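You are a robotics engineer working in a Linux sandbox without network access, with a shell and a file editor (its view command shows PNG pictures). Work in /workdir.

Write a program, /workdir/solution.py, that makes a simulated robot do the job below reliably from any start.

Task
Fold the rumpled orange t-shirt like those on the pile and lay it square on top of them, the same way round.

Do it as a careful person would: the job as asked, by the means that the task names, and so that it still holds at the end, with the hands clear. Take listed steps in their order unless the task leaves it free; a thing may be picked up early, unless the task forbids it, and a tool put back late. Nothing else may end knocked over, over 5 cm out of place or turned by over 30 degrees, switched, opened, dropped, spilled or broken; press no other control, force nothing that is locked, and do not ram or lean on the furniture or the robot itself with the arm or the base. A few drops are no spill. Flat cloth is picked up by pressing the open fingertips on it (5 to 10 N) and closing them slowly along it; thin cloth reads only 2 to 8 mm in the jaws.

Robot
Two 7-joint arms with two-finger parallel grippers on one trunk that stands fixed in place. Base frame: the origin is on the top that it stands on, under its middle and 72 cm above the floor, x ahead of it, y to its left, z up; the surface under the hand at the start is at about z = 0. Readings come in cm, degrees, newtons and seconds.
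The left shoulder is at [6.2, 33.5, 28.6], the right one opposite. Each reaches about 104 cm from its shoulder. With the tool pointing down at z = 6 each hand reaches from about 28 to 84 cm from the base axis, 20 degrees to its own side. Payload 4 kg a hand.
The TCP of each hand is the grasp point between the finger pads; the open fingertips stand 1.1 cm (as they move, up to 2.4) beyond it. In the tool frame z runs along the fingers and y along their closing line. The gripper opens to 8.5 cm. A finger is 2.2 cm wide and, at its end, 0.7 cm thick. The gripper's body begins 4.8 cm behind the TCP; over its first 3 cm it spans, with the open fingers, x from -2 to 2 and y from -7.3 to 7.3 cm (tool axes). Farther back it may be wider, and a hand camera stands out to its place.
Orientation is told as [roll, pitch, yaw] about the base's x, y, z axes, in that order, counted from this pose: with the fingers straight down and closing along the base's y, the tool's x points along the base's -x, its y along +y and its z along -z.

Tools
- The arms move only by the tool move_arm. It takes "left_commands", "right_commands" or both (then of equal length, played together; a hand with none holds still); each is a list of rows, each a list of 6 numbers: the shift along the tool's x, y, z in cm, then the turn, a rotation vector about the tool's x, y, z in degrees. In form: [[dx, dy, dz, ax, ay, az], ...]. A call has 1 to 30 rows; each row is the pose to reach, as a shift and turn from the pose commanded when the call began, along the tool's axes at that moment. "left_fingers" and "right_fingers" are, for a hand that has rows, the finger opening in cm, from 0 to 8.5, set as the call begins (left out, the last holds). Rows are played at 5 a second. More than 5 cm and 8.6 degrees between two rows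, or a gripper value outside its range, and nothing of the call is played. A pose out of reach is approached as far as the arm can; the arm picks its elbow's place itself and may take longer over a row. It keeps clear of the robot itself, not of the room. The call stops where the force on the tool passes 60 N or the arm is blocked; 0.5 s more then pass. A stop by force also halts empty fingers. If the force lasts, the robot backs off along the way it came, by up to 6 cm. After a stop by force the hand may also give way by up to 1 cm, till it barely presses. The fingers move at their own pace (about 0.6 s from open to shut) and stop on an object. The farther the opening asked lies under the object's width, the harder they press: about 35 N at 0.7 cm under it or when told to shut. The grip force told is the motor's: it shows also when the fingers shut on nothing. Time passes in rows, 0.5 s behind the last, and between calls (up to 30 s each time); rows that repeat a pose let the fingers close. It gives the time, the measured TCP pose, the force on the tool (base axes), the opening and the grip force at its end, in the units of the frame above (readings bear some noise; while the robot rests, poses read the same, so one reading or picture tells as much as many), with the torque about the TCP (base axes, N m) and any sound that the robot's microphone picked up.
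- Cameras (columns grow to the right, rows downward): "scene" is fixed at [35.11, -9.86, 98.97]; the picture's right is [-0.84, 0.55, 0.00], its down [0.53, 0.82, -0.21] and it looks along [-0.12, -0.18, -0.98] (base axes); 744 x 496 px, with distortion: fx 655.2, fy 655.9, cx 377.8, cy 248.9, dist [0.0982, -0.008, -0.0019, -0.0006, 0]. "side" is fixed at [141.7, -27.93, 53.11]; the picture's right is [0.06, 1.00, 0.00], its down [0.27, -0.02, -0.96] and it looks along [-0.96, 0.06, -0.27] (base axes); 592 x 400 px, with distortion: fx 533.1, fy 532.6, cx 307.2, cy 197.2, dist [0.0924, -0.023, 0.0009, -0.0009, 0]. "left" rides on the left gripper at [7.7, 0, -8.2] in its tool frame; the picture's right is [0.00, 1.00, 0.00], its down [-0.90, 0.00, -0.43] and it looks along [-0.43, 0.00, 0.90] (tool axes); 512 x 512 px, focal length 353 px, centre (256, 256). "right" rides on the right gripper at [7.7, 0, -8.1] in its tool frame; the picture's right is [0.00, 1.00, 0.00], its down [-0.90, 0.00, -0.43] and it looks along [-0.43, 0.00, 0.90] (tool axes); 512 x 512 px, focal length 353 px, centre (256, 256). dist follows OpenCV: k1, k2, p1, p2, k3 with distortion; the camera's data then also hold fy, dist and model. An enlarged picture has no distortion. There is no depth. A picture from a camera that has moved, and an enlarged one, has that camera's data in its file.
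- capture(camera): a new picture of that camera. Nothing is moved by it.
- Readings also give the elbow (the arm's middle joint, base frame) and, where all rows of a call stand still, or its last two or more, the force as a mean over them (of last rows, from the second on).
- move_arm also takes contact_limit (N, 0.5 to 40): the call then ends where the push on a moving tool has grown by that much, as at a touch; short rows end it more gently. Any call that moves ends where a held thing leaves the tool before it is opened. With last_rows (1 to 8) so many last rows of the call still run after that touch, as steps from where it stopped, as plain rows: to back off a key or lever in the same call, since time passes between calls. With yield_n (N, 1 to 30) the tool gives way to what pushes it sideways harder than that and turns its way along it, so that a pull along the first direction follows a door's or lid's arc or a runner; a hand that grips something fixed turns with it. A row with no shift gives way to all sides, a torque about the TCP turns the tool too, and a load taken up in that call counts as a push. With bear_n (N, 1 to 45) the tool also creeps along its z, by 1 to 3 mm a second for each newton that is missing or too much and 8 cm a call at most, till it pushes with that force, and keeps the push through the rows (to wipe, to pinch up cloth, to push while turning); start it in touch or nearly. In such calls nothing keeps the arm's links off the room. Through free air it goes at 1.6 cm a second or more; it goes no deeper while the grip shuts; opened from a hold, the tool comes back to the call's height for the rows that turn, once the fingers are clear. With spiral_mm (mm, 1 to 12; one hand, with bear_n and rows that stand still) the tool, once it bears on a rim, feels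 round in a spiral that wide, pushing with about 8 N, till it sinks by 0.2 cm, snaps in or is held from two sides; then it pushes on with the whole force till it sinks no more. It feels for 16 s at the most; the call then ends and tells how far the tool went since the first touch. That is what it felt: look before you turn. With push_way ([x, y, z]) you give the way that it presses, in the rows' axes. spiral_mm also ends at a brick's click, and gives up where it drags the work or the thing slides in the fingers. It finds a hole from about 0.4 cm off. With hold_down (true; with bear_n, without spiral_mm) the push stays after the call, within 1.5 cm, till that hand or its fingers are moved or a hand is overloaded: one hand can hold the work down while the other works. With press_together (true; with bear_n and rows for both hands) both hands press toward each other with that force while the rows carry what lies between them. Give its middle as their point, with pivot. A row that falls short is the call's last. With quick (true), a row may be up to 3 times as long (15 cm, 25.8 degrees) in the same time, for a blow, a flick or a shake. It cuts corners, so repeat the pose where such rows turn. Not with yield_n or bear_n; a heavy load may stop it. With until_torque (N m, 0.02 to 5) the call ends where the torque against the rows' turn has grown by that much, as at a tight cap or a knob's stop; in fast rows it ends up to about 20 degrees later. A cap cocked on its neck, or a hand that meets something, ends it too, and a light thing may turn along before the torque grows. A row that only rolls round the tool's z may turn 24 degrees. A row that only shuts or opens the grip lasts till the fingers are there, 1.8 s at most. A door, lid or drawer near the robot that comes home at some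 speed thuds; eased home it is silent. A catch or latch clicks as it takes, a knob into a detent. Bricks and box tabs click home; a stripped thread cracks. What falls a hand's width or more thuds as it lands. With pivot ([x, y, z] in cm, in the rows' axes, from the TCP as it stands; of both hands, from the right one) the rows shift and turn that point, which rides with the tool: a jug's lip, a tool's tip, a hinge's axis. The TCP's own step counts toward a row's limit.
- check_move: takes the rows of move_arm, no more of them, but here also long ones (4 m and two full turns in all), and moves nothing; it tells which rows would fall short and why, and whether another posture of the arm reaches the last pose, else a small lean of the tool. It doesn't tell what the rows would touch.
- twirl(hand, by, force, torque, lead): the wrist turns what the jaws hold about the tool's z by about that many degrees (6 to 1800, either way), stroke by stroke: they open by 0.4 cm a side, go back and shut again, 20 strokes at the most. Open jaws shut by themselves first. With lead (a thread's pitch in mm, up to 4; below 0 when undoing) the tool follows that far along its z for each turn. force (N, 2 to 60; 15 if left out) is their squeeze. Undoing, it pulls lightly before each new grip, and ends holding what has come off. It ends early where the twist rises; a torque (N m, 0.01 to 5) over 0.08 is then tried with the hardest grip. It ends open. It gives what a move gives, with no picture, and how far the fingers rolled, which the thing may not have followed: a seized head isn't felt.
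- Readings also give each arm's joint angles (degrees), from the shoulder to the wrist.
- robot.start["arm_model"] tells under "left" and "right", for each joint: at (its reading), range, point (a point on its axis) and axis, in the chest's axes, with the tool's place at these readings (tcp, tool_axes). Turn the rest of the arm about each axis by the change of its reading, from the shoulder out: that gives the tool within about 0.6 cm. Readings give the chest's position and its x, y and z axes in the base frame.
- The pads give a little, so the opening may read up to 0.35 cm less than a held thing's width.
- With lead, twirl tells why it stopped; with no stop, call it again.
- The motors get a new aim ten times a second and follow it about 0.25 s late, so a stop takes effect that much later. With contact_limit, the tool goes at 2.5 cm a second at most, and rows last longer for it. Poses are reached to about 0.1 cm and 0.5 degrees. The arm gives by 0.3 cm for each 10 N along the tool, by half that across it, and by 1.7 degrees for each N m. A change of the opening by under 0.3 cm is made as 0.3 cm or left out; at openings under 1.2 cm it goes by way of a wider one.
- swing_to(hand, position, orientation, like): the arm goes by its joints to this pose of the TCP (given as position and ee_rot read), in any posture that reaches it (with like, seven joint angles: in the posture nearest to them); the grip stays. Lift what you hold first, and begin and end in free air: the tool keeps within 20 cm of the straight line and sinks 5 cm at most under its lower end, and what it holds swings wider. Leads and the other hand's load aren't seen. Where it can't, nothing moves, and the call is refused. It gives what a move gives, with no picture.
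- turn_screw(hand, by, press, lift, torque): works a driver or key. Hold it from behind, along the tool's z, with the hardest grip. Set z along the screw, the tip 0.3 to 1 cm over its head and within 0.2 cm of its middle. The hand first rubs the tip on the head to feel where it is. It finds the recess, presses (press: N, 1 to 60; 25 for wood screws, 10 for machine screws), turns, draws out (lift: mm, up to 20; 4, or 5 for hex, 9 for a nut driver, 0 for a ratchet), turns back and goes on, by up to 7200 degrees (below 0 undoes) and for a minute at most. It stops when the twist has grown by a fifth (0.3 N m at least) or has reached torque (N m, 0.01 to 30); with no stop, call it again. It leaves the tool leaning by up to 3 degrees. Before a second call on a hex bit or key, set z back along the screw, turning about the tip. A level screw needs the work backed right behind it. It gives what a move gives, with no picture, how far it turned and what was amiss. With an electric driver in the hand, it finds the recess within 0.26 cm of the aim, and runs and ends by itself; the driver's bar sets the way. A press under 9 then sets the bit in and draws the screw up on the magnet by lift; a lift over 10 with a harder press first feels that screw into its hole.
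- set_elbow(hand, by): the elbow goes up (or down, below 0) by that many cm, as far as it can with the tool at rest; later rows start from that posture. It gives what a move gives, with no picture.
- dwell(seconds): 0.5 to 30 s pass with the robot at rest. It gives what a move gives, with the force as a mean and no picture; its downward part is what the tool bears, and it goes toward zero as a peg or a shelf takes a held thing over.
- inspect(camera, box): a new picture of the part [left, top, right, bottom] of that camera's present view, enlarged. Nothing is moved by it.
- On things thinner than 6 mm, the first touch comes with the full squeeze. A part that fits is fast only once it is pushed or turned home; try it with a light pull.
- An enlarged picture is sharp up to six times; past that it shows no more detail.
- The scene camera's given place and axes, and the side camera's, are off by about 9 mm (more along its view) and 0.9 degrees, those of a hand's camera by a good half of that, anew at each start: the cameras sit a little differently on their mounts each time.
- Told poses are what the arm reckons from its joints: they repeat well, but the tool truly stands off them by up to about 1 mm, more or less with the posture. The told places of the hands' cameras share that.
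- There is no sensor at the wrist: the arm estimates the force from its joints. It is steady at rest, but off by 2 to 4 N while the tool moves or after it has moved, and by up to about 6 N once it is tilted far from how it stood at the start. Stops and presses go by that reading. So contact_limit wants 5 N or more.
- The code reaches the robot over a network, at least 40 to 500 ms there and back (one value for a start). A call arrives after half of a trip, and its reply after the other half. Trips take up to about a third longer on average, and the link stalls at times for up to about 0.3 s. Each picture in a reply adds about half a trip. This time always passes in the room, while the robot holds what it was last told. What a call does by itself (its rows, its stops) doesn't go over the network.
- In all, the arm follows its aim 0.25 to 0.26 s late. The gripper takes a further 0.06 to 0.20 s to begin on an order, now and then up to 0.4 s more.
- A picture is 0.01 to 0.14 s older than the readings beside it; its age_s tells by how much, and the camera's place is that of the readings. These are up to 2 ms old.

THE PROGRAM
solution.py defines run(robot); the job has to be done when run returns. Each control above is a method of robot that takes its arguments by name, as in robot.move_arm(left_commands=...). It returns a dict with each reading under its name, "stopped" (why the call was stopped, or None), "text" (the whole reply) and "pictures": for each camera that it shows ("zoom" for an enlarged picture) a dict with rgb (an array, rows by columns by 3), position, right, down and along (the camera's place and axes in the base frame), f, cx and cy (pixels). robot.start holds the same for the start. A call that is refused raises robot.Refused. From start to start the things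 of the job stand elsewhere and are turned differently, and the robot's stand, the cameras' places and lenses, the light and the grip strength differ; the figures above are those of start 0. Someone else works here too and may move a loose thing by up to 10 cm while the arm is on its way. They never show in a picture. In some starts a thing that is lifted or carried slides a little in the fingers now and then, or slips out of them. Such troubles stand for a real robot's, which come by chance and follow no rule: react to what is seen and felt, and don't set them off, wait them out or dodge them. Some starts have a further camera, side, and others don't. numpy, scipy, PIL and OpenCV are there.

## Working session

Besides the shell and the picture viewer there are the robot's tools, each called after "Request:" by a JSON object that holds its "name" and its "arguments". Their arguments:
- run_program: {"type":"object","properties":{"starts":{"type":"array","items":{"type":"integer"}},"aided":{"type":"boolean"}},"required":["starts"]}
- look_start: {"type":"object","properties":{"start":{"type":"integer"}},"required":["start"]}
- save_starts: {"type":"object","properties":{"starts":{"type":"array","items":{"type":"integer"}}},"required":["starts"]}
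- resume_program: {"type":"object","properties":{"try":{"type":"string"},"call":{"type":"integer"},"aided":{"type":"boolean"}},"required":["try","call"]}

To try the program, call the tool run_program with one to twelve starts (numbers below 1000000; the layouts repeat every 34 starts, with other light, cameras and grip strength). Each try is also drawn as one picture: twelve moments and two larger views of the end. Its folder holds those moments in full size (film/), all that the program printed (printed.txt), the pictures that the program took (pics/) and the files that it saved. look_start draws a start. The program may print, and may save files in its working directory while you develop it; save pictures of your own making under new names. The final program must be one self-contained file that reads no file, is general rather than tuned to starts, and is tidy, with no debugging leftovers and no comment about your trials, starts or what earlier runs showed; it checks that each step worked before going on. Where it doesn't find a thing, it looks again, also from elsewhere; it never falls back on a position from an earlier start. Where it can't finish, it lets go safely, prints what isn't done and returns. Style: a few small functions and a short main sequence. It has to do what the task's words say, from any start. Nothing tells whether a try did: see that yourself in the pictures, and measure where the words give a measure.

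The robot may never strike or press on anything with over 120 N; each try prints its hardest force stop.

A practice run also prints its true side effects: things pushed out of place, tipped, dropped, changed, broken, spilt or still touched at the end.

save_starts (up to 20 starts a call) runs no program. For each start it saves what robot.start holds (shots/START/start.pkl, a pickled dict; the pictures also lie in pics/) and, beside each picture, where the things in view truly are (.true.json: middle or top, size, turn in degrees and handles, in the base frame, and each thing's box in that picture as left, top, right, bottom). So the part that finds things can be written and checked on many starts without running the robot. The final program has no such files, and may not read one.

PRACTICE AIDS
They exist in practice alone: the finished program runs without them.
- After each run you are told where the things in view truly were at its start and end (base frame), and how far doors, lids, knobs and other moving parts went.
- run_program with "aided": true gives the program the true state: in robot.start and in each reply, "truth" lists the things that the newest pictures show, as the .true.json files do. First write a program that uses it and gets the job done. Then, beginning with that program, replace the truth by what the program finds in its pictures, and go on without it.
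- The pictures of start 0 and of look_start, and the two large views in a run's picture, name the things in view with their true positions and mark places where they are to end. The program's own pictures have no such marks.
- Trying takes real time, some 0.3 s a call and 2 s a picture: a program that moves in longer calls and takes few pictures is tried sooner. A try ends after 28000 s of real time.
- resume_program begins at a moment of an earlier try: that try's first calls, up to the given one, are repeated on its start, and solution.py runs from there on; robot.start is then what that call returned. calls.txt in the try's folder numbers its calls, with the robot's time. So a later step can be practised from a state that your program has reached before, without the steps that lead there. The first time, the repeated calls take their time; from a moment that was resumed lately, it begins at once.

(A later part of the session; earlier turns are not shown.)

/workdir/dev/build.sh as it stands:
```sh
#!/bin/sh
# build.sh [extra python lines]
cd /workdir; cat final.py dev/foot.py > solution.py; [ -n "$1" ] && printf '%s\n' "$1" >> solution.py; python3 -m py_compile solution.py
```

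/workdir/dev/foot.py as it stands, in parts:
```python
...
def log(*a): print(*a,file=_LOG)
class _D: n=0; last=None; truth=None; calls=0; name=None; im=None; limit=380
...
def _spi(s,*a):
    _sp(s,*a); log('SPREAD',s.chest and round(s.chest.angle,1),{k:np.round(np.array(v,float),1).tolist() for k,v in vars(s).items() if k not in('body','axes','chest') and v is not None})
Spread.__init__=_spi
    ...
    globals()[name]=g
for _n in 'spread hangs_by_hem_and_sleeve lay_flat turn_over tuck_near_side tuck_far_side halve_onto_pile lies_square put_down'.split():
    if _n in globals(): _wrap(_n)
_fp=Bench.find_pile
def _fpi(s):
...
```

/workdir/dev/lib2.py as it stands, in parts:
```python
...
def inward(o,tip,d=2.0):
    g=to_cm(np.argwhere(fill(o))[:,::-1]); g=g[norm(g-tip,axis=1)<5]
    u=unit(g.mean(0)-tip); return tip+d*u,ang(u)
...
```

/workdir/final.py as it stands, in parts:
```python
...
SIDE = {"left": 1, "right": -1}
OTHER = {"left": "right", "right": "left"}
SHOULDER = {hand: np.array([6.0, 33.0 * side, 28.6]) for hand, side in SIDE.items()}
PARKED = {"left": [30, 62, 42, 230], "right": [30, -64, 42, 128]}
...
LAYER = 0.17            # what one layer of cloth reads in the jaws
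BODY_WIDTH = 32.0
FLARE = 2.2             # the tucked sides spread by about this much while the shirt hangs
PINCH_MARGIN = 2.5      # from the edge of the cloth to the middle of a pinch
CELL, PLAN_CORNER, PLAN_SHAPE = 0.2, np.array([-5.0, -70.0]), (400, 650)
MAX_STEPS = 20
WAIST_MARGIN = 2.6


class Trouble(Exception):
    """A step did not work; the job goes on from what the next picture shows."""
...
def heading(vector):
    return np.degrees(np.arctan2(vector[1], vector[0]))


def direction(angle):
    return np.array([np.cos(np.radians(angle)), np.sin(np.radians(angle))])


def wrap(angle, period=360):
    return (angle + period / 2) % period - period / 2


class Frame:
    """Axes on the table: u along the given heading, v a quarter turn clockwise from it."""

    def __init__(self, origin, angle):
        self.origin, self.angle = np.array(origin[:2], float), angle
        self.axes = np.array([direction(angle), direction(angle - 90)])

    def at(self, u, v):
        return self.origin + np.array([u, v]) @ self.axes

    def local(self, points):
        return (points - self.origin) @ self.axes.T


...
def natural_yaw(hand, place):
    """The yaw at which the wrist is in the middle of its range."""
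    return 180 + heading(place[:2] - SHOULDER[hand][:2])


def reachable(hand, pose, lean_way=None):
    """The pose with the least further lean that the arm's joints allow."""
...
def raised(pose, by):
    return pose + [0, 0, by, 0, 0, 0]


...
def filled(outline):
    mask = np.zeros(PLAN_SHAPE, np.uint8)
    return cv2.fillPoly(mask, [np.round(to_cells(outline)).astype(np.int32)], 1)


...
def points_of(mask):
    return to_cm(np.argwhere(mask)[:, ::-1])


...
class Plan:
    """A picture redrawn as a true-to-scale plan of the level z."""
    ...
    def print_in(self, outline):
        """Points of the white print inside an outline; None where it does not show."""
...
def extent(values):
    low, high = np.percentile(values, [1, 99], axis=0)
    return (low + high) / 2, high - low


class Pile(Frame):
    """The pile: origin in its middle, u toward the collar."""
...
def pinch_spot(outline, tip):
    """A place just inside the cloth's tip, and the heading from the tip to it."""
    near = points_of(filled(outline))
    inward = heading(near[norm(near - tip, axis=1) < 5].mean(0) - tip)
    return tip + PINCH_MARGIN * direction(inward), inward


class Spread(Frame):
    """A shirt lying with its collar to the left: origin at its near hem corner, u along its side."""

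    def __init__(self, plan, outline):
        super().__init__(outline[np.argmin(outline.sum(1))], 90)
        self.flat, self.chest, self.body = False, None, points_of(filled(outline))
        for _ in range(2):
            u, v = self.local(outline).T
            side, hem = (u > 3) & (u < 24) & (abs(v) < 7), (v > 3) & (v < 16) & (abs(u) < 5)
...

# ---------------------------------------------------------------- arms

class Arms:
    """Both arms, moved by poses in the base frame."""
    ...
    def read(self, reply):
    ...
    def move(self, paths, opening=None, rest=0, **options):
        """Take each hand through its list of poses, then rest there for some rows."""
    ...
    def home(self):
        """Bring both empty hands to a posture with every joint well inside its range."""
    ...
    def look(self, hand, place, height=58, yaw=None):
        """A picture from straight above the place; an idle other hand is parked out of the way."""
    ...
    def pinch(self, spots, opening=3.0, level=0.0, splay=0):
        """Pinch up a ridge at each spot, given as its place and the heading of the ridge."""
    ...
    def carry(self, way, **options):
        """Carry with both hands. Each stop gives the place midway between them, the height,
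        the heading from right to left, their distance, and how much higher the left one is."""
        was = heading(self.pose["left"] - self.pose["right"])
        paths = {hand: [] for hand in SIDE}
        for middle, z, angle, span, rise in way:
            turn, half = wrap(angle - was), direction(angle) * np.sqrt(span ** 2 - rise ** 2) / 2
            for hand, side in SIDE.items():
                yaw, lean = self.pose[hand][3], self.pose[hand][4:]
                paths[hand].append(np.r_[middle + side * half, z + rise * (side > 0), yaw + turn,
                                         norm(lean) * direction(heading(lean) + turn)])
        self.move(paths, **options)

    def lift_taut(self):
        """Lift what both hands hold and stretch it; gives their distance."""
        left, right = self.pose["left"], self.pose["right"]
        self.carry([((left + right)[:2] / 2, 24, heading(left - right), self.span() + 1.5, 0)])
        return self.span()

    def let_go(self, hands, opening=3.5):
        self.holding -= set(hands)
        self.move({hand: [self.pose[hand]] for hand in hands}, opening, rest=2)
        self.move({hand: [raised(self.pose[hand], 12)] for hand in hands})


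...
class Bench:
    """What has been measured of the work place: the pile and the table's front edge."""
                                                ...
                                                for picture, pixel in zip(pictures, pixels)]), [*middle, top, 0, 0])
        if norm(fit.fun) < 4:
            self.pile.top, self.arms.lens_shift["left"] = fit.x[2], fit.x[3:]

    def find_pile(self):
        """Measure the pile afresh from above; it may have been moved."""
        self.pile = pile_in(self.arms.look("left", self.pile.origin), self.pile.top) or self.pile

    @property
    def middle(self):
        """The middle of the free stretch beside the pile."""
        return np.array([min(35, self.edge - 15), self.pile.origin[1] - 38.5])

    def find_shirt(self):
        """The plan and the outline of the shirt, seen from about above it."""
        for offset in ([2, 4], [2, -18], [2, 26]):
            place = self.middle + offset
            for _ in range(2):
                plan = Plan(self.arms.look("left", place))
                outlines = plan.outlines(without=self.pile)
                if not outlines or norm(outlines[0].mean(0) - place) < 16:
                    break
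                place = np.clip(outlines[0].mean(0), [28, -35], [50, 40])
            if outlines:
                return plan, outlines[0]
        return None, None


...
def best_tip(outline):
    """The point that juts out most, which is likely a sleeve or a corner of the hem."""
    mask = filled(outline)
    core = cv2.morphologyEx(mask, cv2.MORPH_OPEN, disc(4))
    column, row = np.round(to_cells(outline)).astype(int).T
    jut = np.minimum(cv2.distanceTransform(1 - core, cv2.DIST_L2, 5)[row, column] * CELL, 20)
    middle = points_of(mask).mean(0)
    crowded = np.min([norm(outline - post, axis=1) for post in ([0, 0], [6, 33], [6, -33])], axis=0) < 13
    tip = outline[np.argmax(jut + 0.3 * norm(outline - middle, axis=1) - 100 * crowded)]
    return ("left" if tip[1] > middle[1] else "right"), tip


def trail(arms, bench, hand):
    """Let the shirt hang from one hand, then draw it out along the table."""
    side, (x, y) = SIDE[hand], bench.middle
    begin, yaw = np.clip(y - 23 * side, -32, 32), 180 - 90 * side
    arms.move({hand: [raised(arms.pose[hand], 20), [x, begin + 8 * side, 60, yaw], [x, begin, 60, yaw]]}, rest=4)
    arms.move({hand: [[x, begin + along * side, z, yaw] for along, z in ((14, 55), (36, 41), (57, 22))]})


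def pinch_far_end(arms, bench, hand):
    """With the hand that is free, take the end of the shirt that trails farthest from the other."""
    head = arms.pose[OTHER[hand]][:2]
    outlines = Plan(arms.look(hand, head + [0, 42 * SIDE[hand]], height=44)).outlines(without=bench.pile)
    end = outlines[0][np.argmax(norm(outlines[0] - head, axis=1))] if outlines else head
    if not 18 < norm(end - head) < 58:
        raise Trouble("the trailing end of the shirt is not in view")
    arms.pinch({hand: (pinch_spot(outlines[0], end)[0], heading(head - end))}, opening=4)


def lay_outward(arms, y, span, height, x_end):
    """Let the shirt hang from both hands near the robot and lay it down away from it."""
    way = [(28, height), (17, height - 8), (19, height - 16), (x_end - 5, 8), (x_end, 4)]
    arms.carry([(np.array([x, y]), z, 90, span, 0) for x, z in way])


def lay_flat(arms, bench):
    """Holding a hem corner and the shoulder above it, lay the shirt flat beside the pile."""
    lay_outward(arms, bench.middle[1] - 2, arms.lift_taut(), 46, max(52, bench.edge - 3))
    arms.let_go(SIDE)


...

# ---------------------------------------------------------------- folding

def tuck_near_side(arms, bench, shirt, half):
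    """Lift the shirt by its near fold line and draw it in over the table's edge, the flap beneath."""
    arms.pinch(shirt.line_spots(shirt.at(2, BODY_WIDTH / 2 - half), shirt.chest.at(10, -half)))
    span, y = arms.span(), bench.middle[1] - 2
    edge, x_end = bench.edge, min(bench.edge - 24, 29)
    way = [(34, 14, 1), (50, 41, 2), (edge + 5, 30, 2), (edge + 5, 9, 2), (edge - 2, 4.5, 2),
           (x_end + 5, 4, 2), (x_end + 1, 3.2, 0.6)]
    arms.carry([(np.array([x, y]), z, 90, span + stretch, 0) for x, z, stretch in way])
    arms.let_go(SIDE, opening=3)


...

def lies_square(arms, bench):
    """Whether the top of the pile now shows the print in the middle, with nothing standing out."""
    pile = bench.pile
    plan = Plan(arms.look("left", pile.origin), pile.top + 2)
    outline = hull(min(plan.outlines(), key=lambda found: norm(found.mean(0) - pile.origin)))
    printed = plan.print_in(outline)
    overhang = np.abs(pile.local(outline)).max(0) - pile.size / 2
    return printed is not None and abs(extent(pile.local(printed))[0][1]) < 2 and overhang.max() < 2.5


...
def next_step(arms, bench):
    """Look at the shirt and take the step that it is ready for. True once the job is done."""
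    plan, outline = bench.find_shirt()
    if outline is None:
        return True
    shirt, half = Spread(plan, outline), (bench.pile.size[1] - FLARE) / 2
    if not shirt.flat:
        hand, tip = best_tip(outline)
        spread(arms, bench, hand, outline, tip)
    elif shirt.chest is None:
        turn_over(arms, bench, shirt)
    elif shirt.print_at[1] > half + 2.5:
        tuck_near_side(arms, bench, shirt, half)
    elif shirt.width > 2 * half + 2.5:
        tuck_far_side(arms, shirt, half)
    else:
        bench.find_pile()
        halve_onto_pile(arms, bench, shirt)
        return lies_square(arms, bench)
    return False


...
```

View /workdir/dev/v.png

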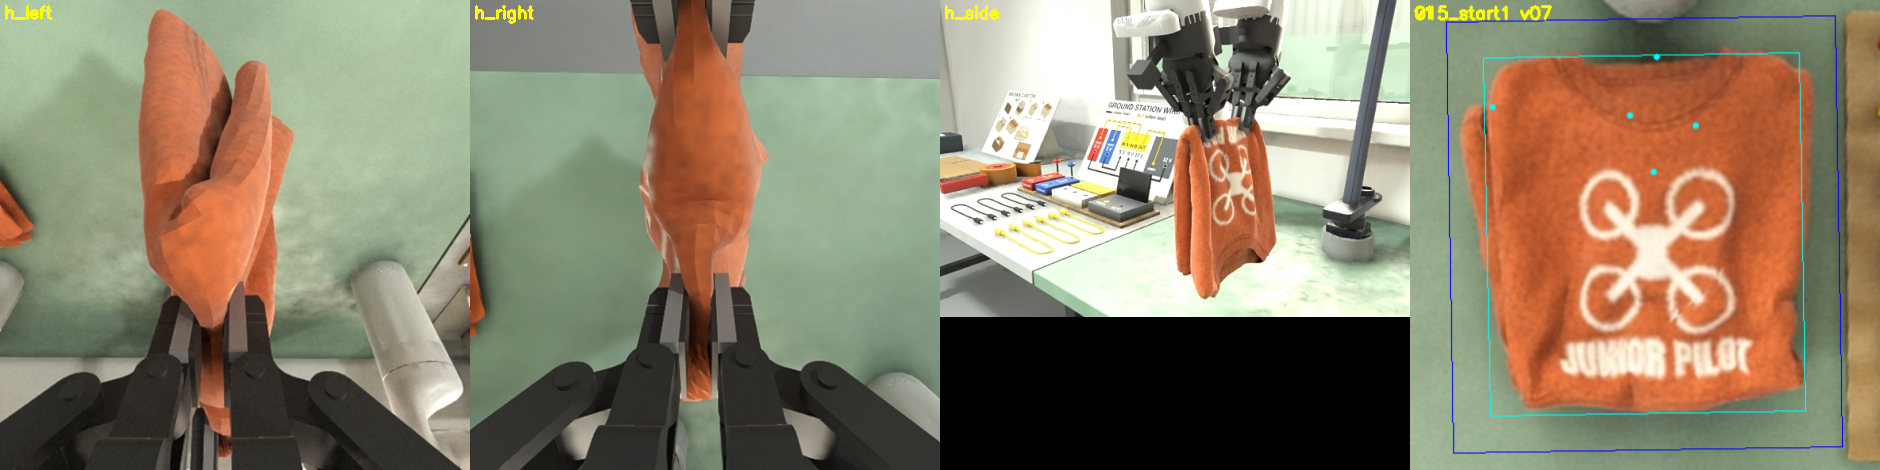

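```bash
cd /workdir && cp final.py dev/final_left.py
cat > dev/x2.py <<'E'
_D.limit=999
def _run(robot):
    arms=Arms(robot); arms.home(); bench=Bench(arms); pile=bench.pile
    for mode in 'ML':
        here=np.array([min(bench.edge-24,29)+9.8,pile.origin[1]-37.5]); span=11.5; sp=15
        s=1 if mode=='L' else -1
        poses={'left':np.r_[here+[s*span/2,0],13,180,-s*sp,0],'right':np.r_[here-[s*span/2,0],13,180,s*sp,0]}
        log('MODE',mode,{h:reachable(h,p,direction(0)) for h,p in poses.items()})
        try:
            arms.move({h:[raised(p,12),p] for h,p in poses.items()},7)
            arms.move({h:[p] for h,p in poses.items()},0,rest=2)
            begin,end=(0 if mode=='L' else -180),pile.angle-90
            above, fold = pile.at(11, 0), 2.9 - pile.size[0] / 2
            swing = [(here + (above - here) * part + [4 * np.sin(np.pi * part), 0], 31, begin + wrap(end - begin) * part, span, 0) for part in np.linspace(0, 1, 4)]
            lay = [(pile.at(u, 0), pile.top + z, end, span, 0) for u, z in ((11, 22), (2, 17), (-6, 8), (fold, 5))]
            for w in swing+lay:
                arms.carry([w]); log('      yaw/lean',arms.pose['left'][3:],arms.pose['right'][3:])
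        except Trouble as e: log('TROUBLE',e)
        arms.move({h:[raised(arms.pose[h],12)] for h in SIDE})
        arms.look('left',bench.middle)
E
dev/build.sh "$(cat dev/x2.py)"
```

```text
(no output)
```

Request:
{"name": "run_program", "arguments": {"starts": [0,1,20], "aided": true}}

```text
start 0: the program ran to its end; ended at 107 s after 41 calls; force stops 0; side effects: none; picture: runs/016_start0/film.png
truly, at the start (base frame, cm): orange t-shirt middle [26.2, -14.8, 3.3], its own corners (two of the hem, then the upper outer ends) [[27.3, -9.8, 3.5], [28.9, -11.7, 0.1], [26.7, -18.8, 0.1], [20.3, -4.3, 1.1]], the middle of its top edge [20.0, -16.1, 0.2], 17% lying open; folded orange t-shirt middle [37.0, 32.3, 3.1], turned 91.0 degrees
truly, at the end (base frame, cm): orange t-shirt middle [26.2, -14.8, 3.3], its own corners (two of the hem, then the upper outer ends) [[27.3, -9.8, 3.5], [28.9, -11.7, 0.1], [26.7, -18.8, 0.1], [20.3, -4.3, 1.1]], the middle of its top edge [20.0, -16.1, 0.2], 17% lying open; wiring chart middle [5.1, -70.0, 13.3], turned 90.0 degrees

start 1: the program ran to its end; ended at 91 s after 39 calls; force stops 0; side effects: none; picture: runs/016_start1/film.png
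truly, at the start (base frame, cm): orange t-shirt middle [20.8, -14.1, 3.3], its own corners (two of the hem, then the upper outer ends) [[24.6, -10.6, 3.5], [24.8, -13.1, 0.1], [19.0, -17.7, 0.1], [21.8, -2.1, 1.1]], the middle of its top edge [14.9, -11.7, 0.2], 17% lying open
truly, at the end (base frame, cm): orange t-shirt middle [20.8, -14.1, 3.3], its own corners (two of the hem, then the upper outer ends) [[24.6, -10.6, 3.5], [24.8, -13.1, 0.1], [19.0, -17.7, 0.1], [21.8, -2.1, 1.1]], the middle of its top edge [14.9, -11.7, 0.2], 17% lying open

start 20: the program ran to its end; ended at 82 s after 38 calls; force stops 0; side effects: none; picture: runs/016_start20/film.png
truly, at the start (base frame, cm): orange t-shirt middle [25.2, -29.5, 3.3], its own corners (two of the hem, then the upper outer ends) [[25.9, -24.5, 3.5], [27.7, -26.3, 0.1], [26.0, -33.5, 0.1], [18.5, -19.5, 1.1]], the middle of its top edge [19.1, -31.3, 0.2], 17% lying open; folded orange t-shirt middle [32.0, 17.3, 3.1], turned 91.0 degrees; folded orange t-shirt middle [31.2, 16.8, 1.0], turned 89.0 degrees
truly, at the end (base frame, cm): orange t-shirt middle [25.2, -29.5, 3.3], its own corners (two of the hem, then the upper outer ends) [[25.9, -24.5, 3.5], [27.7, -26.3, 0.1], [26.0, -33.5, 0.1], [18.5, -19.5, 1.1]], the middle of its top edge [19.1, -31.3, 0.2], 17% lying open
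```

```bash
cd /workdir; for k in 0 1 20; do echo == $k; sed -n '/MODE/,$p' runs/016_start$k/log.txt | grep -v '^LOOK' | sed 's/ w [0-9.]* n [0-9]*//; s/ r[0-9]* / /' | cut -c1-150 | awk '/MODE|TROUBLE/ || / r \[/ {print} / l \[/ {print}' | awk 'NR<=44' | grep -v '^$' | cut -c4- ; done | head -140
```

```text
== 0
E M {'left': array([ 33. ,  -5.2,  13. , 180. ,  15. ,   0. ]), 'right': array([ 44.5,  -5.2,  13. , 180. , -15. ,   0. ])}
 13 l [33.3 -5.3 13.1] F [0.0, 0.1, -0.4] t39 [ 56  30  -9 105  28  42 -85] 
 14 l [33.  -5.2 13. ] F [0.5, 1.9, -0.1] t41 [ 56  29  -9 106  28  41 -85] 
 15 l [33.1 -5.2 31. ] F [-0.8, 1.2, -3.3] t42 [ 53  17 -13  87  18  69 -71] 
 16 l [32.9 10.2 31.1] F [-0.4, 1.7, 0.7] t44 [ 32  -3  -9 110   2  57 -13] 
 17 l [30.7 24.8 30.9] F [-0.6, 0.4, 0.6] t47 [ 54 -18  36 120   0  64  41] 
 18 l [25.9 38.  31.1] F [0.6, 1.5, 0.7] t49 [ 62 -34  56 116  13  81  78] 
 19 l [25.9 38.1 25.5] F [-1.3, 1.0, -1.3] t51 [ 65 -35  63 125  17  71  79] 
 20 l [34.9 38.  20.5] F [-1.4, 1.7, 0.3] t52 [ 93 -34  92 120  22  60  78] 
 21 l [42.9 38.1 11.6] F [-0.3, 1.8, 0.6] t54 [115 -46 112 114  35  51  71] 
 22 l [45.5 38.1  8.5] F [0.2, 1.4, -0.5] t55 [120 -49 118 111  37  48  70] 
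 23 l [45.5 38.1 20.5] F [-1.3, 1.3, 1.2] t57 [113 -40 105 103  26  65  75] 
 24 l [42.1 24.9 40. ] F [-0.5, 1.1, -0.4] t62 [141 -11 120  82   9  91 -21] 
 26 l [45. 25. 35.] F [0.3, -0.2, -1.1] t72 [ 13  11   2  85   0  83 -10] 
 27 l [33.1 -3.5 47.3] F [-1.4, 4.1, -0.9] t75 [ 34   2 -20  79   1  73   0] 
E L {'left': array([ 44.5,  -5.2,  13. , 180. , -15. ,   0. ]), 'right': array([ 33. ,  -5.2,  13. , 180. ,  15. ,   0. ])}
 29 l [44.5 -5.2 13.1] F [-0.3, 0.3, -2.4] t80 [ 35  49  -9  65  -3  76 -40] 
 30 l [44.6 -5.2 13. ] F [-0.1, 0.6, 0.0] t83 [ 34  49  -9  66  -3  75 -40] 
 31 l [44.6 -5.2 31.1] F [-1.2, 0.1, -0.2] t85 [ 36  43  -8  43  -4 103 -43] 
 32 l [42.9 10.2 31. ] F [-1.3, -0.6, 1.0] t86 [ 21  23  -3  78 -11  87 -52] 
 33 l [36.6 24.8 31. ] F [0.3, -0.1, -1.5] t88 [  8   5   6 101 -13  79 -57] 
 34 l [26.1 38.  31. ] F [-0.6, -0.3, -1.4] t91 [ -6  -9  21 116  -9  80 -59] 
 35 l [25.9 38.  25.6] F [-1.1, 0.7, 0.1] t93 [ -7  -6  23 124 -11  69 -55] 
 36 l [34.8 38.1 20.5] F [-0.2, 1.3, -1.7] t95 [ -5   9  21 119 -19  59 -51] 
 37 l [42.9 38.1 11.4] F [-2.1, 2.3, -0.8] t96 [ -6  27  17 114 -29  48 -45] 
 38 l [45.5 38.   8.5] F [0.7, 1.7, 0.0] t98 [ -7  33  16 111 -32  46 -44] 
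 39 l [45.6 38.  20.5] F [-1.1, 1.2, -0.9] t100 [ -3  21  20 102 -23  64 -55] 
 40 l [33.  -3.6 47.1] F [-1.4, 1.8, -1.3] t106 [ 34   2 -20  79   1  73   0] 
== 1
E M {'left': array([ 28.4,  -5.1,  13. , 180. ,  15. ,   0. ]), 'right': array([ 39.9,  -5.1,  13. , 180. , -15. ,   0. ])}
 14 l [28.3 -5.2 12.9] F [-0.8, -0.4, -1.2] t37 [  44   32  -36  108   45   49 -107] 
 15 l [28.4 -5.2 13.1] F [0.1, -0.4, -2.4] t39 [  43   32  -36  108   45   49 -106] 
 16 l [28.3 -5.1 31. ] F [0.6, -0.6, -2.5] t41 [ 36  19 -44  90  29  74 -87] 
 17 l [26.5 10.2 31. ] F [1.4, -2.9, -2.8] t43 [ 18 -10 -28 115   0  58 -18] 
 18 l [22.6 24.6 31. ] F [1.6, -2.5, -0.3] t44 [ 53 -30  22 126   4  69  25] 
 19 l [16.  38.  31.1] F [1.2, -2.1, -1.4] t46 [ 61 -53  34 123  15  94  54] 
 20 l [16.  38.  26.1] F [-0.7, -0.9, -0.9] t50 [ 10 -26  37 132   2  76 111] 
 21 l [25.  38.1 21.1] F [-0.7, -1.7, -2.4] t51 [ 19  -4  50 131  -9  60 125] 
 22 l [32.9 38.2 12.1] F [-0.9, -0.1, -1.8] t53 [ 10  22  46 130 -37  49 152] 
 23 l [35.7 38.3  9.1] F [-0.4, -0.5, -1.5] t54 [  7  29  41 128 -44  47 156] 
 24 l [35.8 38.2 21. ] F [-1.4, -0.3, -2.8] t56 [ 18  13  50 118 -24  64 133] 
 25 l [31.4 -3.4 47.3] F [-0.5, -0.2, -2.2] t61 [52  0 -2 81  0 73  0] 
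E L {'left': array([ 39.9,  -5.1,  13. , 180. , -15. ,   0. ]), 'right': array([ 28.4,  -5.1,  13. , 180. ,  15. ,   0. ])}
 27 l [40.  -5.1 13.1] F [-1.0, -1.0, -1.4] t66 [ 46  44   7  75 -15  72 -33] 
 28 l [39.9 -5.1 13. ] F [-0.5, -0.8, -1.7] t69 [ 46  44   7  76 -15  72 -33] 
 29 l [39.8 -5.1 31.1] F [2.0, 0.1, -1.4] t70 [ 46  36   9  56 -14  99 -39] 
 30 l [36.6 10.1 31. ] F [-0.2, -0.8, -0.8] t73 [ 38  16  16  89 -16  85 -49] 
 31 l [28.3 24.8 31. ] F [1.0, -1.6, -2.1] t75 [ 29  -6  24 113 -11  78 -63] 
 32 l [16.1 38.  31.1] F [1.6, -0.5, -1.4] t77 [ 15 -31  35 123   3  86 -76] 
 33 l [16.  37.9 26. ] F [0.5, 0.1, -0.9] t79 [  9 -26  37 132   2  75 -67] 
 34 l [24.8 38.1 21.1] F [1.3, -1.2, -0.7] t81 [ 16  -5  49 132  -9  59 -53] 
 35 l [33.  38.3 12. ] F [-1.9, -0.6, -1.8] t83 [  7  21  42 130 -36  48 -27] 
 36 l [35.7 38.2  9. ] F [-1.0, -1.5, -2.4] t84 [  4  28  38 128 -43  46 -24] 
 37 l [35.8 38.1 21.1] F [0.9, -0.8, -2.7] t86 [ 15  12  46 118 -24  63 -47] 
 38 l [31.2 -3.3 47.3] F [1.1, 0.5, -1.8] t91 [59  0  4 82  0 72  0] 
== 20
E M {'left': array([ 32.2, -20.2,  13. , 180. ,  15. ,   0. ]), 'right': array([ 43.7, -20.2,  13. , 180. , -15. ,   0. ])}
 13 l [ 32.1 -20.3  13.1] F [0.5, 0.8, 0.1] t36 [ 64  44 -12  76  27  57 -87] 
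 14 l [ 32.1 -20.2  13. ] F [-1.1, 0.9, 1.3] t37 [ 64  44 -12  76  27  58 -87] 
 15 l [ 32.  -20.2  28.2] F [0.3, 0.8, -0.2] t39 [ 63  37 -16  60  25  79 -80] 
 16 l [30.7 -4.8 31. ] F [0.1, -0.8, -0.7] t40 [ 39  13 -28  95  17  62 -43] 
 17 l [27.1  9.8 31.1] F [0.5, -1.9, 0.3] t43 [ 30  -8 -10 115  -7  58  21] 
 18 l [20.9 23.1 31. ] F [-0.5, -2.6, 0.2] t44 [ 47 -26  22 125  -4  72  63] 
 19 l [20.8 23.  25.1] F [0.3, -1.3, 1.2] t45 [ 48 -22  25 134  -4  60  67] 
 20 l [29.8 23.1 20.2] F [0.0, 0.6, 0.4] t46 [ 51  -1  47 131 -18  49  97] 
 21 l [37.8 23.  11.1] F [-0.3, -0.2, 0.0] t48 [ 32  24  38 127 -45  43 128] 
 22 l [40.5 23.   8.2] F [-0.4, 0.1, 1.1] t49 [ 29  31  35 124 -51  43 134] 
 23 l [40.5 23.1 20.2] F [0.1, -0.4, -0.5] t50 [ 39  16  45 116 -31  58 112] 
 24 l [ 33.4 -18.2  47.4] F [0.7, -1.2, 0.7] t56 [ 81  20  33  58 -15  78   9] 
E L {'left': array([ 43.7, -20.2,  13. , 180. ,  -9.8,   0. ]), 'right': array([ 32.2, -20.2,  13. , 180. ,  14.8,   0. ])}
 26 l [ 43.6 -20.2  13. ] F [-0.5, -1.5, -0.3] t60 [ 58  63  33  38 -40  92 -38] 
 27 l [ 43.7 -20.2  13. ] F [-0.4, -1.7, 1.8] t61 [ 58  64  33  36 -40  93 -38] 
 28 l [ 43.6 -20.2  31. ] F [0.0, -0.7, -0.2] t62 [ 59  48  35  37 -39  96 -39] 
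 29 l [40.6 -4.9 30.9] F [0.3, -1.5, 1.3] t64 [ 73  25  48  82 -31  74 -51] 
 30 l [32.9  9.8 31. ] F [1.0, -0.8, 0.2] t66 [  95   -6   54  111    1   58 -101] 
 31 l [20.8 23.  31. ] F [1.5, -0.7, -0.6] t68 [  68  -28   13  125   13   73 -148] 
 32 l [20.8 23.  25.2] F [0.2, 0.2, -0.8] t69 [  68  -26   16  135   14   61 -149] 
 33 l [29.8 23.1 20.1] F [0.3, -0.5, 0.7] t71 [  71   -9   43  135   11   41 -125] 
 34 l [37.8 22.9 11.2] F [0.9, -1.1, 1.0] t73 [ 43  18  33 134 -32  23 -72] 
 35 l [40.5 23.1  8.1] F [-0.4, 0.4, -0.1] t74 [ 34  25  25 131 -40  19 -63] 
 36 l [40.5 23.1 20.1] F [1.1, -1.4, 0.4] t76 [ 54   9  45 121 -13  42 -89] 
 37 l [ 33.5 -18.2  47.3] F [-0.6, 0.4, -0.5] t82 [70 19 14 58 -6 77  4] 
```

```bash
cd /workdir && for k in 0 1 20; do echo == $k; sed -n '/MODE/,$p' runs/016_start$k/log.txt | grep -E 'MODE|TROUB| r \[' | sed 's/ w [0-9.]* n [0-9]*//; s/ r[0-9][0-9]* / /; s/{.*//' | cut -c1-150 | awk '/MODE L/{L=1} !L || '$k'==20' | cut -c4- ; done
```

```text
== 0
E M 
 13 r [44.4 -5.2 12.9] F [-0.1, 0.3, 1.4] t39 [ 27  42  -6  81  -4  70 -30] 
 14 r [44.5 -5.3 13. ] F [-1.0, -0.4, -0.2] t41 [ 26  41  -6  81  -4  69 -30] 
 15 r [44.5 -5.2 31.1] F [0.8, -3.1, 0.9] t42 [ 27  33  -6  62  -4  97 -32] 
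 16 r [42.9  4.5 31. ] F [0.2, -0.6, 1.3] t44 [ 36  34  -1  59 -12  91 -67] 
 17 r [36.6 14.8 31. ] F [-0.1, -1.3, 1.1] t47 [  51   31    3   64  -16   79 -106] 
 18 r [26.  26.4 31. ] F [0.1, -0.1, 1.1] t49 [  88   37   42   61  -33   77 -142] 
 19 r [25.8 26.6 25.5] F [0.4, 0.5, 1.2] t51 [  89   39   41   68  -34   68 -139] 
 20 r [34.9 26.5 20.4] F [-1.3, -2.6, -0.9] t52 [  77   46   37   63  -38   67 -130] 
 21 r [42.9 26.5 11.5] F [-0.5, -0.5, 1.4] t54 [  68   57   34   58  -43   64 -123] 
 22 r [45.5 26.5  8.5] F [-0.3, -1.4, 1.0] t55 [  65   61   33   54  -44   63 -121] 
 23 r [45.5 26.6 20.4] F [-0.9, -1.7, 0.7] t57 [  63   55   35   43  -40   77 -128] 
 24 r [ 42.1 -25.   40.1] F [0.8, -0.6, -0.1] t62 [39  7 32 81 -4 91 -7] 
 25 r [ 45. -25.  35.] F [0.5, 0.8, 1.3] t65 [ 11  11   0  85   0  82 -11] 
 27 r [ 30.  -64.1  42.1] F [-0.1, 0.3, 1.6] t75 [-29  11  31  74  -6  96   6] 
== 1
E M 
 14 r [39.8 -4.9 13.3] F [-0.7, -0.5, 0.4] t37 [ 27  37 -10  90  -3  64 -34] 
 15 r [39.9 -5.2 13. ] F [0.3, 0.0, 1.1] t39 [ 27  37 -10  90  -2  64 -34] 
 16 r [39.8 -5.2 31.1] F [-0.3, -1.9, -0.3] t41 [ 27  27 -10  71  -4  92 -37] 
 17 r [36.5  4.5 31. ] F [1.9, -2.0, -0.7] t43 [ 37  27  -6  71 -11  85 -71] 
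 18 r [28.5 14.8 31. ] F [1.5, -0.9, -1.1] t44 [  55   25   -2   75  -13   73 -113] 
 19 r [16.2 26.5 31. ] F [0.8, -2.1, 1.0] t46 [  81   30    5   66   -6   69 -164] 
 20 r [16.2 26.4 26.1] F [0.4, -0.7, -1.9] t50 [  81   31    5   73   -7   60 -163] 
 21 r [25.1 26.7 21.1] F [0.0, -0.9, 0.8] t51 [  71   37    4   72  -10   56 -152] 
 22 r [33.1 26.6 12.1] F [1.1, -2.6, 0.3] t53 [  63   47    2   71  -12   49 -142] 
 23 r [36.  26.7  9.1] F [0.6, -0.1, 0.1] t54 [  60   51    2   68  -13   48 -139] 
 24 r [36.  26.8 20.9] F [0.3, 0.4, -1.0] t56 [  60   44    2   59  -11   63 -143] 
 25 r [ 29.9 -64.   42. ] F [1.3, -2.4, -0.7] t61 [-12  13  54  75 -11  96  12] 
== 20
E M 
 13 r [ 44.  -20.3  13. ] F [0.4, -1.2, 0.8] t36 [ 14  34   0  96  -4  63 -13] 
 14 r [ 43.6 -20.2  13. ] F [0.8, -0.8, -0.6] t37 [ 15  34   0  96  -4  64 -13] 
 15 r [ 43.7 -20.1  31.1] F [0.7, -0.8, -1.0] t39 [ 15  23   0  78  -3  92 -15] 
 16 r [ 40.6 -10.6  30.9] F [-0.3, -0.3, 0.8] t40 [ 25  20   2  82 -12  86 -51] 
 17 r [32.7 -0.2 31. ] F [0.3, -1.4, 0.1] t43 [ 41  13   1  92 -16  72 -94] 
 18 r [20.8 11.5 31. ] F [1.9, 0.4, 0.5] t44 [  93   13   32   94  -16   61 -145] 
 19 r [20.8 11.6 25.2] F [-0.1, -0.6, 1.1] t45 [  91   16   30  101  -20   52 -140] 
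 20 r [29.8 11.5 20.1] F [0.0, -0.3, -0.4] t46 [  76   25   28   99  -29   49 -123] 
 21 r [37.8 11.6 11.2] F [1.2, -0.4, 0.6] t48 [  63   38   24   95  -38   44 -107] 
 22 r [40.5 11.5  8.1] F [0.2, -1.1, 0.3] t49 [  59   42   22   93  -40   42 -103] 
 23 r [40.4 11.6 20.2] F [1.5, -0.7, -0.6] t50 [  63   33   28   85  -32   58 -114] 
 24 r [ 30.2 -63.9  42.2] F [1.4, 0.8, -0.5] t56 [ -4  16  68  74 -15  98  17] 
E L 
 26 r [ 32.1 -20.3  13. ] F [1.3, 0.2, 0.6] t60 [ 38   8   4 141  24  19 -56] 
 27 r [ 32.2 -20.2  13. ] F [1.1, -0.2, -0.5] t61 [ 38   8   4 141  24  19 -56] 
 28 r [ 32.1 -20.2  31. ] F [1.8, -0.2, -0.1] t62 [ 39 -11   4 117  10  61 -39] 
 29 r [ 30.8 -10.6  31. ] F [0.3, -1.9, 0.4] t64 [ 47  -5   1 113   4  58 -17] 
 30 r [27.1 -0.2 31. ] F [0.9, -2.2, 0.4] t66 [ 53   1  -3 106   0  57   3] 
 31 r [20.8 11.6 31. ] F [1.0, -1.9, -1.0] t68 [ 58  13 -11  92  -2  60  21] 
 32 r [20.8 11.6 25.2] F [1.5, -1.5, 0.4] t69 [ 58  16 -12 100  -2  50  22] 
 33 r [29.8 11.5 20.1] F [0.6, -0.6, -0.5] t71 [50 24 -9 98 -5 45 35] 
 34 r [37.8 11.6 11.2] F [-0.2, -0.9, 0.1] t73 [42 37 -9 95 -5 36 44] 
 35 r [40.5 11.5  8.2] F [0.4, 0.3, -0.4] t74 [ 40  42 -10  92  -5  34  46] 
 36 r [40.5 11.6 20.1] F [0.6, -1.5, 0.0] t76 [41 32 -8 84 -6 52 45] 
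 37 r [ 29.9 -64.   42. ] F [1.5, 1.0, -0.5] t82 [-17  12  47  74  -9  96  10] 
```

```bash
cd /workdir
python3 - <<'E'
s=open('final.py').read()
def rep(a,b,n=1):
    global s
    assert s.count(a)==n,(s.count(a),a)
    s=s.replace(a,b)
def between(a,b,new):
    global s
    i=s.index(a); j=s.index(b,i); s=s[:i]+new+s[j:]
rep('v a quarter turn clockwise from it','v a quarter turn to the left of it')
rep('direction(angle - 90)])','direction(angle + 90)])')
between('BODY_WIDTH = 32.0','PINCH_MARGIN','''BODY_WIDTH, COLLAR_WIDTH = 33.0, 11.3
FLARE_HEM, FLARE_SHOULDER = 2.2, 0.8    # how much narrower than the pile the strip is folded, as it spreads later
''')
rep('''MAX_STEPS = 20
WAIST_MARGIN = 2.6
''','''WAIST_MARGIN = 4.0      # the same at the waist, where the pinch has to hold the tucked side
MAX_STEPS = 24
''')
between('class Spread(Frame):','# ---------------------------------------------------------------- arms','''def collar_in(frame, outline, about):
    """The v, near the given one, of the notch between the two points of the collar."""
    u, v = frame.local(outline).T

    def top(at):
        return u[abs(v - at) < 0.4].max(initial=0)

    def fit(at):
        points = at + np.array([-0.5, 0.5]) * COLLAR_WIDTH
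        return sum(min(top(point) - top(point + aside), 1.5) for point in points for aside in (-2, 2))

    return max(about + np.arange(-3.6, 3.7, 0.2), key=fit)


class Spread(Frame):
    """A shirt lying with its collar to the right: origin at its near hem corner, u along its side."""

    def __init__(self, plan, outline):
        super().__init__(outline[np.argmin(outline @ [1, -1])], -90)
        self.flat, self.print_at, self.body = False, None, points_of(filled(outline))
        for _ in range(2):
            u, v = self.local(outline).T
            side, hem = (u > 4) & (u < 24) & (abs(v) < 7), (v > 4) & (v < 16) & (abs(u) < 5)
            if min(side.sum(), hem.sum()) < 20:
                return
            slope, offset = np.polyfit(u[side], v[side], 1)
            super().__init__(self.at(np.median(u[hem]), offset), self.angle + np.degrees(np.arctan(slope)))
        self.width = np.median([np.ptp(self.chord(self.at(at, 0), self.angle + 90)) for at in range(8, 36, 2)])
        self.length = np.median([np.ptp(self.chord(self.at(0, at), self.angle)) for at in range(4, 16)])
        self.waver = max(np.std(v[side]), np.std(u[hem]))
        self.flat = self.waver < 0.7 and 44 < self.length < 50 and self.width > 16
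        printed = plan.print_in(outline)
        if printed is not None:
            self.print_at, self.print_size = extent(self.local(printed))
            self.collar = collar_in(self, outline, self.print_at[1])
            self.flat &= 28.5 < self.print_at[0] < 34 and self.print_size.min() > 11.5

    def chord(self, point, angle):
        """How far the cloth reaches back and forth from the point along the heading."""
        u, v = Frame(point, angle).local(self.body).T
        return (u[abs(v) < 0.6].min(), u[abs(v) < 0.6].max()) if (abs(v) < 0.6).any() else (0, 0)

    def line_spots(self, at_hem, at_shoulder):
        """The pinches at both ends of a line down the shirt, given by its v at the hem and the shoulder."""
        line = Frame(self.at(2, at_hem), heading(self.at(42, at_shoulder) - self.at(2, at_hem)))
        hem, shoulder = self.chord(line.origin, line.angle)
        return {"left": (line.at(hem + PINCH_MARGIN, 0), line.angle),
                "right": (line.at(shoulder - PINCH_MARGIN, 0), line.angle)}


''')
rep('and how much higher the left one is','and how much higher the right one is')
rep('z + rise * (side > 0)','z + rise * (side < 0)')
between('    def lift_taut(self):','    def let_go(','''    def tension(self):
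        """The force with which the cloth draws the hands together."""
        pull = np.subtract(self.reply["right_ft_force"], self.reply["left_ft_force"])[:2] / 2
        return pull @ direction(heading(self.pose["left"] - self.pose["right"]))

    def lift_taut(self):
        """Lift what both hands hold and stretch it till it pulls back; gives their distance."""
        left, right = self.pose["left"], self.pose["right"]
        for span in self.span() + np.arange(0, 8, 1.2):
            self.carry([((left + right)[:2] / 2, 24, heading(left - right), span, 0)], rest=2)
            if self.tension() > 5:
                break
        return span - 0.6

''')
rep('''    tip = outline[np.argmax(jut + 0.3 * norm(outline - middle, axis=1) - 100 * crowded)]
    return ("left" if tip[1] > middle[1] else "right"), tip
''','''    return outline[np.argmax(jut + 0.3 * norm(outline - middle, axis=1) - 100 * crowded)]
''')
between('def trail(','def pinch_far_end(','''def pinch_tip(arms, hand, outline, tip, level=0.0):
    """Pinch a tip of the shirt with one hand; close to its shoulder the hand has to face outward."""
    place, ridge = pinch_spot(outline, tip)
    if norm(place - SHOULDER[hand][:2]) < 24:
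        ridge = natural_yaw(hand, place)
    arms.move({OTHER[hand]: [PARKED[OTHER[hand]]]})
    arms.pinch({hand: (place, ridge)}, opening=4, level=level)


def trail(arms, bench, hand):
    """Let the shirt hang from one hand, then draw it out along the table."""
    side, (x, y) = SIDE[hand], bench.middle
    begin, yaw = max(y - 24 * side, -32), 180 - 90 * side
    arms.move({hand: [raised(arms.pose[hand], 20), [x, begin + 8 * side, 60, yaw], [x, begin, 60, yaw]]}, rest=4)
    arms.move({hand: [[x, begin + along * side, z, yaw] for along, z in ((14, 55), (36, 41), (56, 22))]})


''')
between('def lay_flat(','# ---------------------------------------------------------------- folding','''def lay_inward(arms, bench, span, x_end):
    """Let the shirt hang from both hands beyond the table's edge and draw it in over that edge."""
    edge, y = bench.edge, bench.middle[1]
    way = [(50, 42, 0), (edge + 5, 31, 0), (edge + 5, 9, 0), (edge - 2, 4.5, 0), (x_end + 4, 4, 0), (x_end, 3.2, 1.4)]
    arms.carry([(np.array([x, y]), z, 90, span - slack, 0) for x, z, slack in way])
    arms.let_go(SIDE, opening=3)


def hangs_by_hem_and_sleeve(line, outline, span):
    """Held by a hem corner on the left and the opposite sleeve, the shirt shows its other sleeve."""
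    u, v = line.local(outline).T
    at_sleeve, at_collar = (-v[abs(u - span * part) < 1].min(initial=0) for part in (0.4, 0.8))
    return at_sleeve > 20 and 8 < at_collar < at_sleeve - 3.5


def spread(arms, bench, outline, level=0.0):
    """From any state of the shirt to the shirt lying flat."""
    tip = best_tip(outline)
    hand = "right" if tip[1] < 25 else "left"
    for _ in range(4):
        pinch_tip(arms, hand, outline, tip, level)
        trail(arms, bench, hand)
        pinch_far_end(arms, bench, OTHER[hand])
        span, level = arms.lift_taut(), 0.0
        y = bench.middle[1] + 26 - span / 2
        lay_outward(arms, y, span, 42, min(bench.edge, 53))
        line = Frame(arms.pose["left"], -90)
        arms.let_go(["right"], opening=5)
        outlines = Plan(arms.look("right", [33, y])).outlines(without=bench.pile)
        if not outlines:
            raise Trouble("the shirt is not in view")
        outline = outlines[0]
        u, v = line.local(outline).T
        if hangs_by_hem_and_sleeve(line, outline, span):
            cuff = np.argmin(v + 0.5 * u)
            miss = abs(norm(outline - outline[cuff], axis=1) - 11) + 100 * (u < u[cuff] + 6) + 100 * (v > v[cuff] + 8)
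            place = pinch_spot(outline, outline[np.argmin(miss)])[0]
            arms.pinch({"right": (place, heading(place - line.origin))}, opening=4.5)
            return lay_inward(arms, bench, arms.lift_taut(), max(22, bench.edge - 29))
        arms.let_go(["left"], opening=5)
        corner = np.argmin(v + 0.15 * u)
        hand, tip = ("right" if u[corner] > span / 2 else "left"), outline[corner]
    raise Trouble("the shirt does not fall open")


def turn_over(arms, bench, shirt):
    arms.pinch(shirt.line_spots(PINCH_MARGIN, PINCH_MARGIN), opening=4)
    lay_outward(arms, bench.middle[1], arms.lift_taut(), 46, max(52, bench.edge - 3))
    arms.let_go(SIDE)


''')
between('def tuck_near_side(','def lies_square(','''def tuck_near_side(arms, bench, shirt):
    """Lift the shirt by its near fold line and lay it back with the flap beneath."""
    at_hem, at_shoulder = bench.strip_widths
    arms.pinch(shirt.line_spots((BODY_WIDTH - at_hem) / 2, shirt.collar - at_shoulder / 2))
    span = arms.span() + 2
    arms.carry([(np.array([34, bench.middle[1]]), 14, 90, span - 1, 0)])
    lay_inward(arms, bench, span, min(bench.edge - 22, 31))


def tuck_far_side(arms, bench, shirt):
    """Raise the far fold line until its flap hangs, and lay it back with the flap beneath."""
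    at_hem, at_shoulder = bench.strip_widths
    near = -shirt.chord(shirt.at(39, shirt.collar), shirt.angle + 90)[0]
    arms.pinch(shirt.line_spots(at_hem, shirt.collar + at_shoulder / 2 - (near - at_shoulder / 2) / 2))
    left, right = arms.pose["left"], arms.pose["right"]
    span, line = arms.span(), Frame((left + right) / 2, heading(left - right))
    way = [(4, 7, 1, 2), (15, 12, 1.5, 8), (17, 10, 1.5, 9), (6, 4.5, 1.5, 1), (0, 3.2, 0.6, 0)]
    arms.carry([(line.at(0, v), z, line.angle, span + stretch, rise) for v, z, stretch, rise in way])
    arms.let_go(SIDE, opening=3)


def halve_onto_pile(arms, bench, shirt):
    """Lift the strip by its waist and lay it on the pile, the collar half uppermost."""
    pile = bench.pile
    waist = min(shirt.length / 2 - 0.5, shirt.length - pile.size[0] - 0.7)
    near, far = shirt.chord(shirt.at(waist, 0), shirt.angle + 90)
    arms.pinch({"left": (shirt.at(waist, near + WAIST_MARGIN), shirt.angle + 90),
                "right": (shirt.at(waist, far - WAIST_MARGIN), shirt.angle + 90)}, opening=7, splay=17)
    span, here = arms.span() + 0.5, shirt.at(waist, (near + far) / 2)
    begin, end = shirt.angle - 90, pile.angle - 90
    above, fold = pile.at(11, 0), 2.9 - pile.size[0] / 2
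    swing = [(here + (above - here) * part + [4 * np.sin(np.pi * part), 0], 31, begin + wrap(end - begin) * part, span, 0)
             for part in np.linspace(0, 1, 4)]
    lay = [(pile.at(u, 0), pile.top + z, end, span, 0) for u, z in ((11, 22), (2, 17), (-6, 8), (fold, 4))]
    arms.carry(swing + lay)
    arms.let_go(SIDE, opening=3)


''')
rep('''    def find_shirt(self):''','''    @property
    def strip_widths(self):
        """The widths at hem and shoulders to which the sides are tucked."""
        return self.pile.size[1] - FLARE_HEM, self.pile.size[1] - FLARE_SHOULDER

    def find_shirt(self):''')
between('    shirt, half = Spread(plan','    else:\n        bench.find_pile()','''    shirt, width = Spread(plan, outline), np.mean(bench.strip_widths)
    if not shirt.flat:
        spread(arms, bench, outline)
    elif shirt.print_at is None:
        turn_over(arms, bench, shirt)
    elif shirt.print_at[1] > width / 2 + 2.5:
        tuck_near_side(arms, bench, shirt)
    elif shirt.width > width + 2.5:
        tuck_far_side(arms, bench, shirt)
''')
open('final.py','w').write(s)

f=open('dev/foot.py').read()
f=f.replace("log('SPREAD',s.chest and round(s.chest.angle,1),","log('SPREAD',")
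f=f.replace("'spread hangs_by_hem_and_sleeve lay_flat turn_over","'spread hangs_by_hem_and_sleeve lay_inward turn_over")
f=f.replace("_fp=Bench.find_pile","""_te=Arms.tension
def _tei(s):
    t=_te(s); log('TENSION %.1f span %.1f'%(t,s.span()),s.reply['left_width'],s.reply['right_width']); return t
Arms.tension=_tei
_fp=Bench.find_pile""")
open('dev/foot.py','w').write(f)
E
cat > dev/t3.py <<'E'
import sys,glob,pickle,re; sys.path.insert(0,'/workdir')
from final import *
np.set_printoptions(precision=1,suppress=True,linewidth=200)
for d in sorted(glob.glob(f'runs/014*')):
    p=None
    for l in open(d+'/log.txt'):
        if l.startswith('PILE'): q=[float(v) for v in re.findall(r'-?[\d.]+',l)[:6]]; p=Pile(q[:2],q[2],np.array(q[3:5]),q[5])
        if l.startswith('LOOK'): name=l.split()[1]
        if l.startswith('SPREAD') and "'flat': 1" in l:
            pic,t=pickle.load(open(f'{d}/{name}.pkl','rb')); plan=Plan(pic); o=plan.outlines(without=p)[0]
            pr=plan.print_in(o)
            if pr is None: continue
            fr=Frame([0,-40],88); c=extent(fr.local(pr))[0][1]
            print(d,name,'%.1f %.1f true %.1f'%(c,collar_in(fr,o,c),fr.local(np.array(t['neck'][:2]))[1]))
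E
python3 dev/t3.py; dev/build.sh '_D.limit=230'; cat dev/mock.py | head -40
```

```text
runs/014_start1 v10 -34.5 -34.9 true -35.7
runs/014_start1 v11 -33.9 -31.7 true -32.5
runs/014_start1 v12 -34.5 -32.9 true -33.8
runs/014_start20 v12 -34.8 -35.6 true -35.8
runs/014_start20 v13 -38.0 -35.8 true -36.0
runs/014_start20 v14 -38.4 -36.6 true -36.9
runs/014_start5 v09 -32.7 -34.1 true -34.7
runs/014_start5 v10 -39.0 -38.6 true -38.7
runs/014_start5 v11 -40.1 -39.9 true -39.9
runs/014_start9 v10 -36.8 -38.6 true -39.4
runs/014_start9 v11 -40.5 -37.7 true -38.4
runs/014_start9 v12 -40.6 -38.6 true -39.1
import sys,pickle,os; sys.path.insert(0,'/workdir')
import final as F
from final import *
np.set_printoptions(precision=1,suppress=True,linewidth=200)
class Mock:
    class Refused(Exception): pass
    def __init__(s):
        s.p={'left':np.array([45.,25,35]),'right':np.array([45.,-25,35])}; s.R={h:tool_axes(np.array([0,0,0,180,0,0.])) for h in SIDE}; s.w={h:8.5 for h in SIDE}; s.t=0; s.start=s.rep(); s.pic=None; s.v=False
    def rep(s):
        r={'stopped':None,'clock':s.t}
        for h in SIDE: r[h+'_position']=s.p[h].tolist(); r[h+'_ee_rot']=Rotation.from_matrix(s.R[h]@FINGERS_DOWN).as_euler('xyz',degrees=True); r[h+'_width']=max(s.w[h],.7); r[h+'_joint angles']=[0]*7; r[h+'_ft_force']=[0,0,0]
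        return r
    def swing_to(s,hand,position,**k): s.p[hand]=np.array(position,float); s.R[hand]=tool_axes(np.array([0,0,0,180,0,0.])); return s.rep()
    def move_arm(s,**a):
        for h in SIDE:
            if h+'_commands' in a:
                c=np.array([[0]*6]+a[h+'_commands'],float); assert 2<=len(c)<=31
                Rs=Rotation.from_rotvec(c[:,3:],degrees=True); assert norm(np.diff(c[:,:3],axis=0),axis=1).max()<=5; assert np.degrees((Rs[:-1].inv()*Rs[1:]).magnitude()).max()<=8.6
                lean=max(np.degrees(np.arccos(-(s.R[h]@R.as_matrix())[2,2].clip(-1,1))) for R in Rs)
                s.p[h]=s.p[h]+s.R[h]@c[-1,:3]; s.R[h]=s.R[h]@Rs[-1].as_matrix(); s.w[h]=a.get(h+'_fingers',s.w[h])
                if s.v: print('  ',h[0],s.p[h],len(c)-1,'maxlean %.0f'%lean)
        s.t+=len(c)/5+1; return s.rep()
    def capture(s,camera): return {'pictures':{camera:s.pic.pop(0) if len(s.pic)>1 else s.pic[0]}}
if __name__=='__main__':
    import time
    L=lambda n: pickle.load(open(f'runs/010_start1/{n}.pkl','rb'))[0]
    m=Mock(); m.v=len(sys.argv)>1; m.pic=[L('a_pile')]*6+[L(n) for n in 'b_heap b_heap c_tail d_diag e_flat f_one g_two a_pile i_end'.split()]
    F.MAX_STEPS=4; t=time.time(); run(m); print(m.t,time.time()-t)
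```

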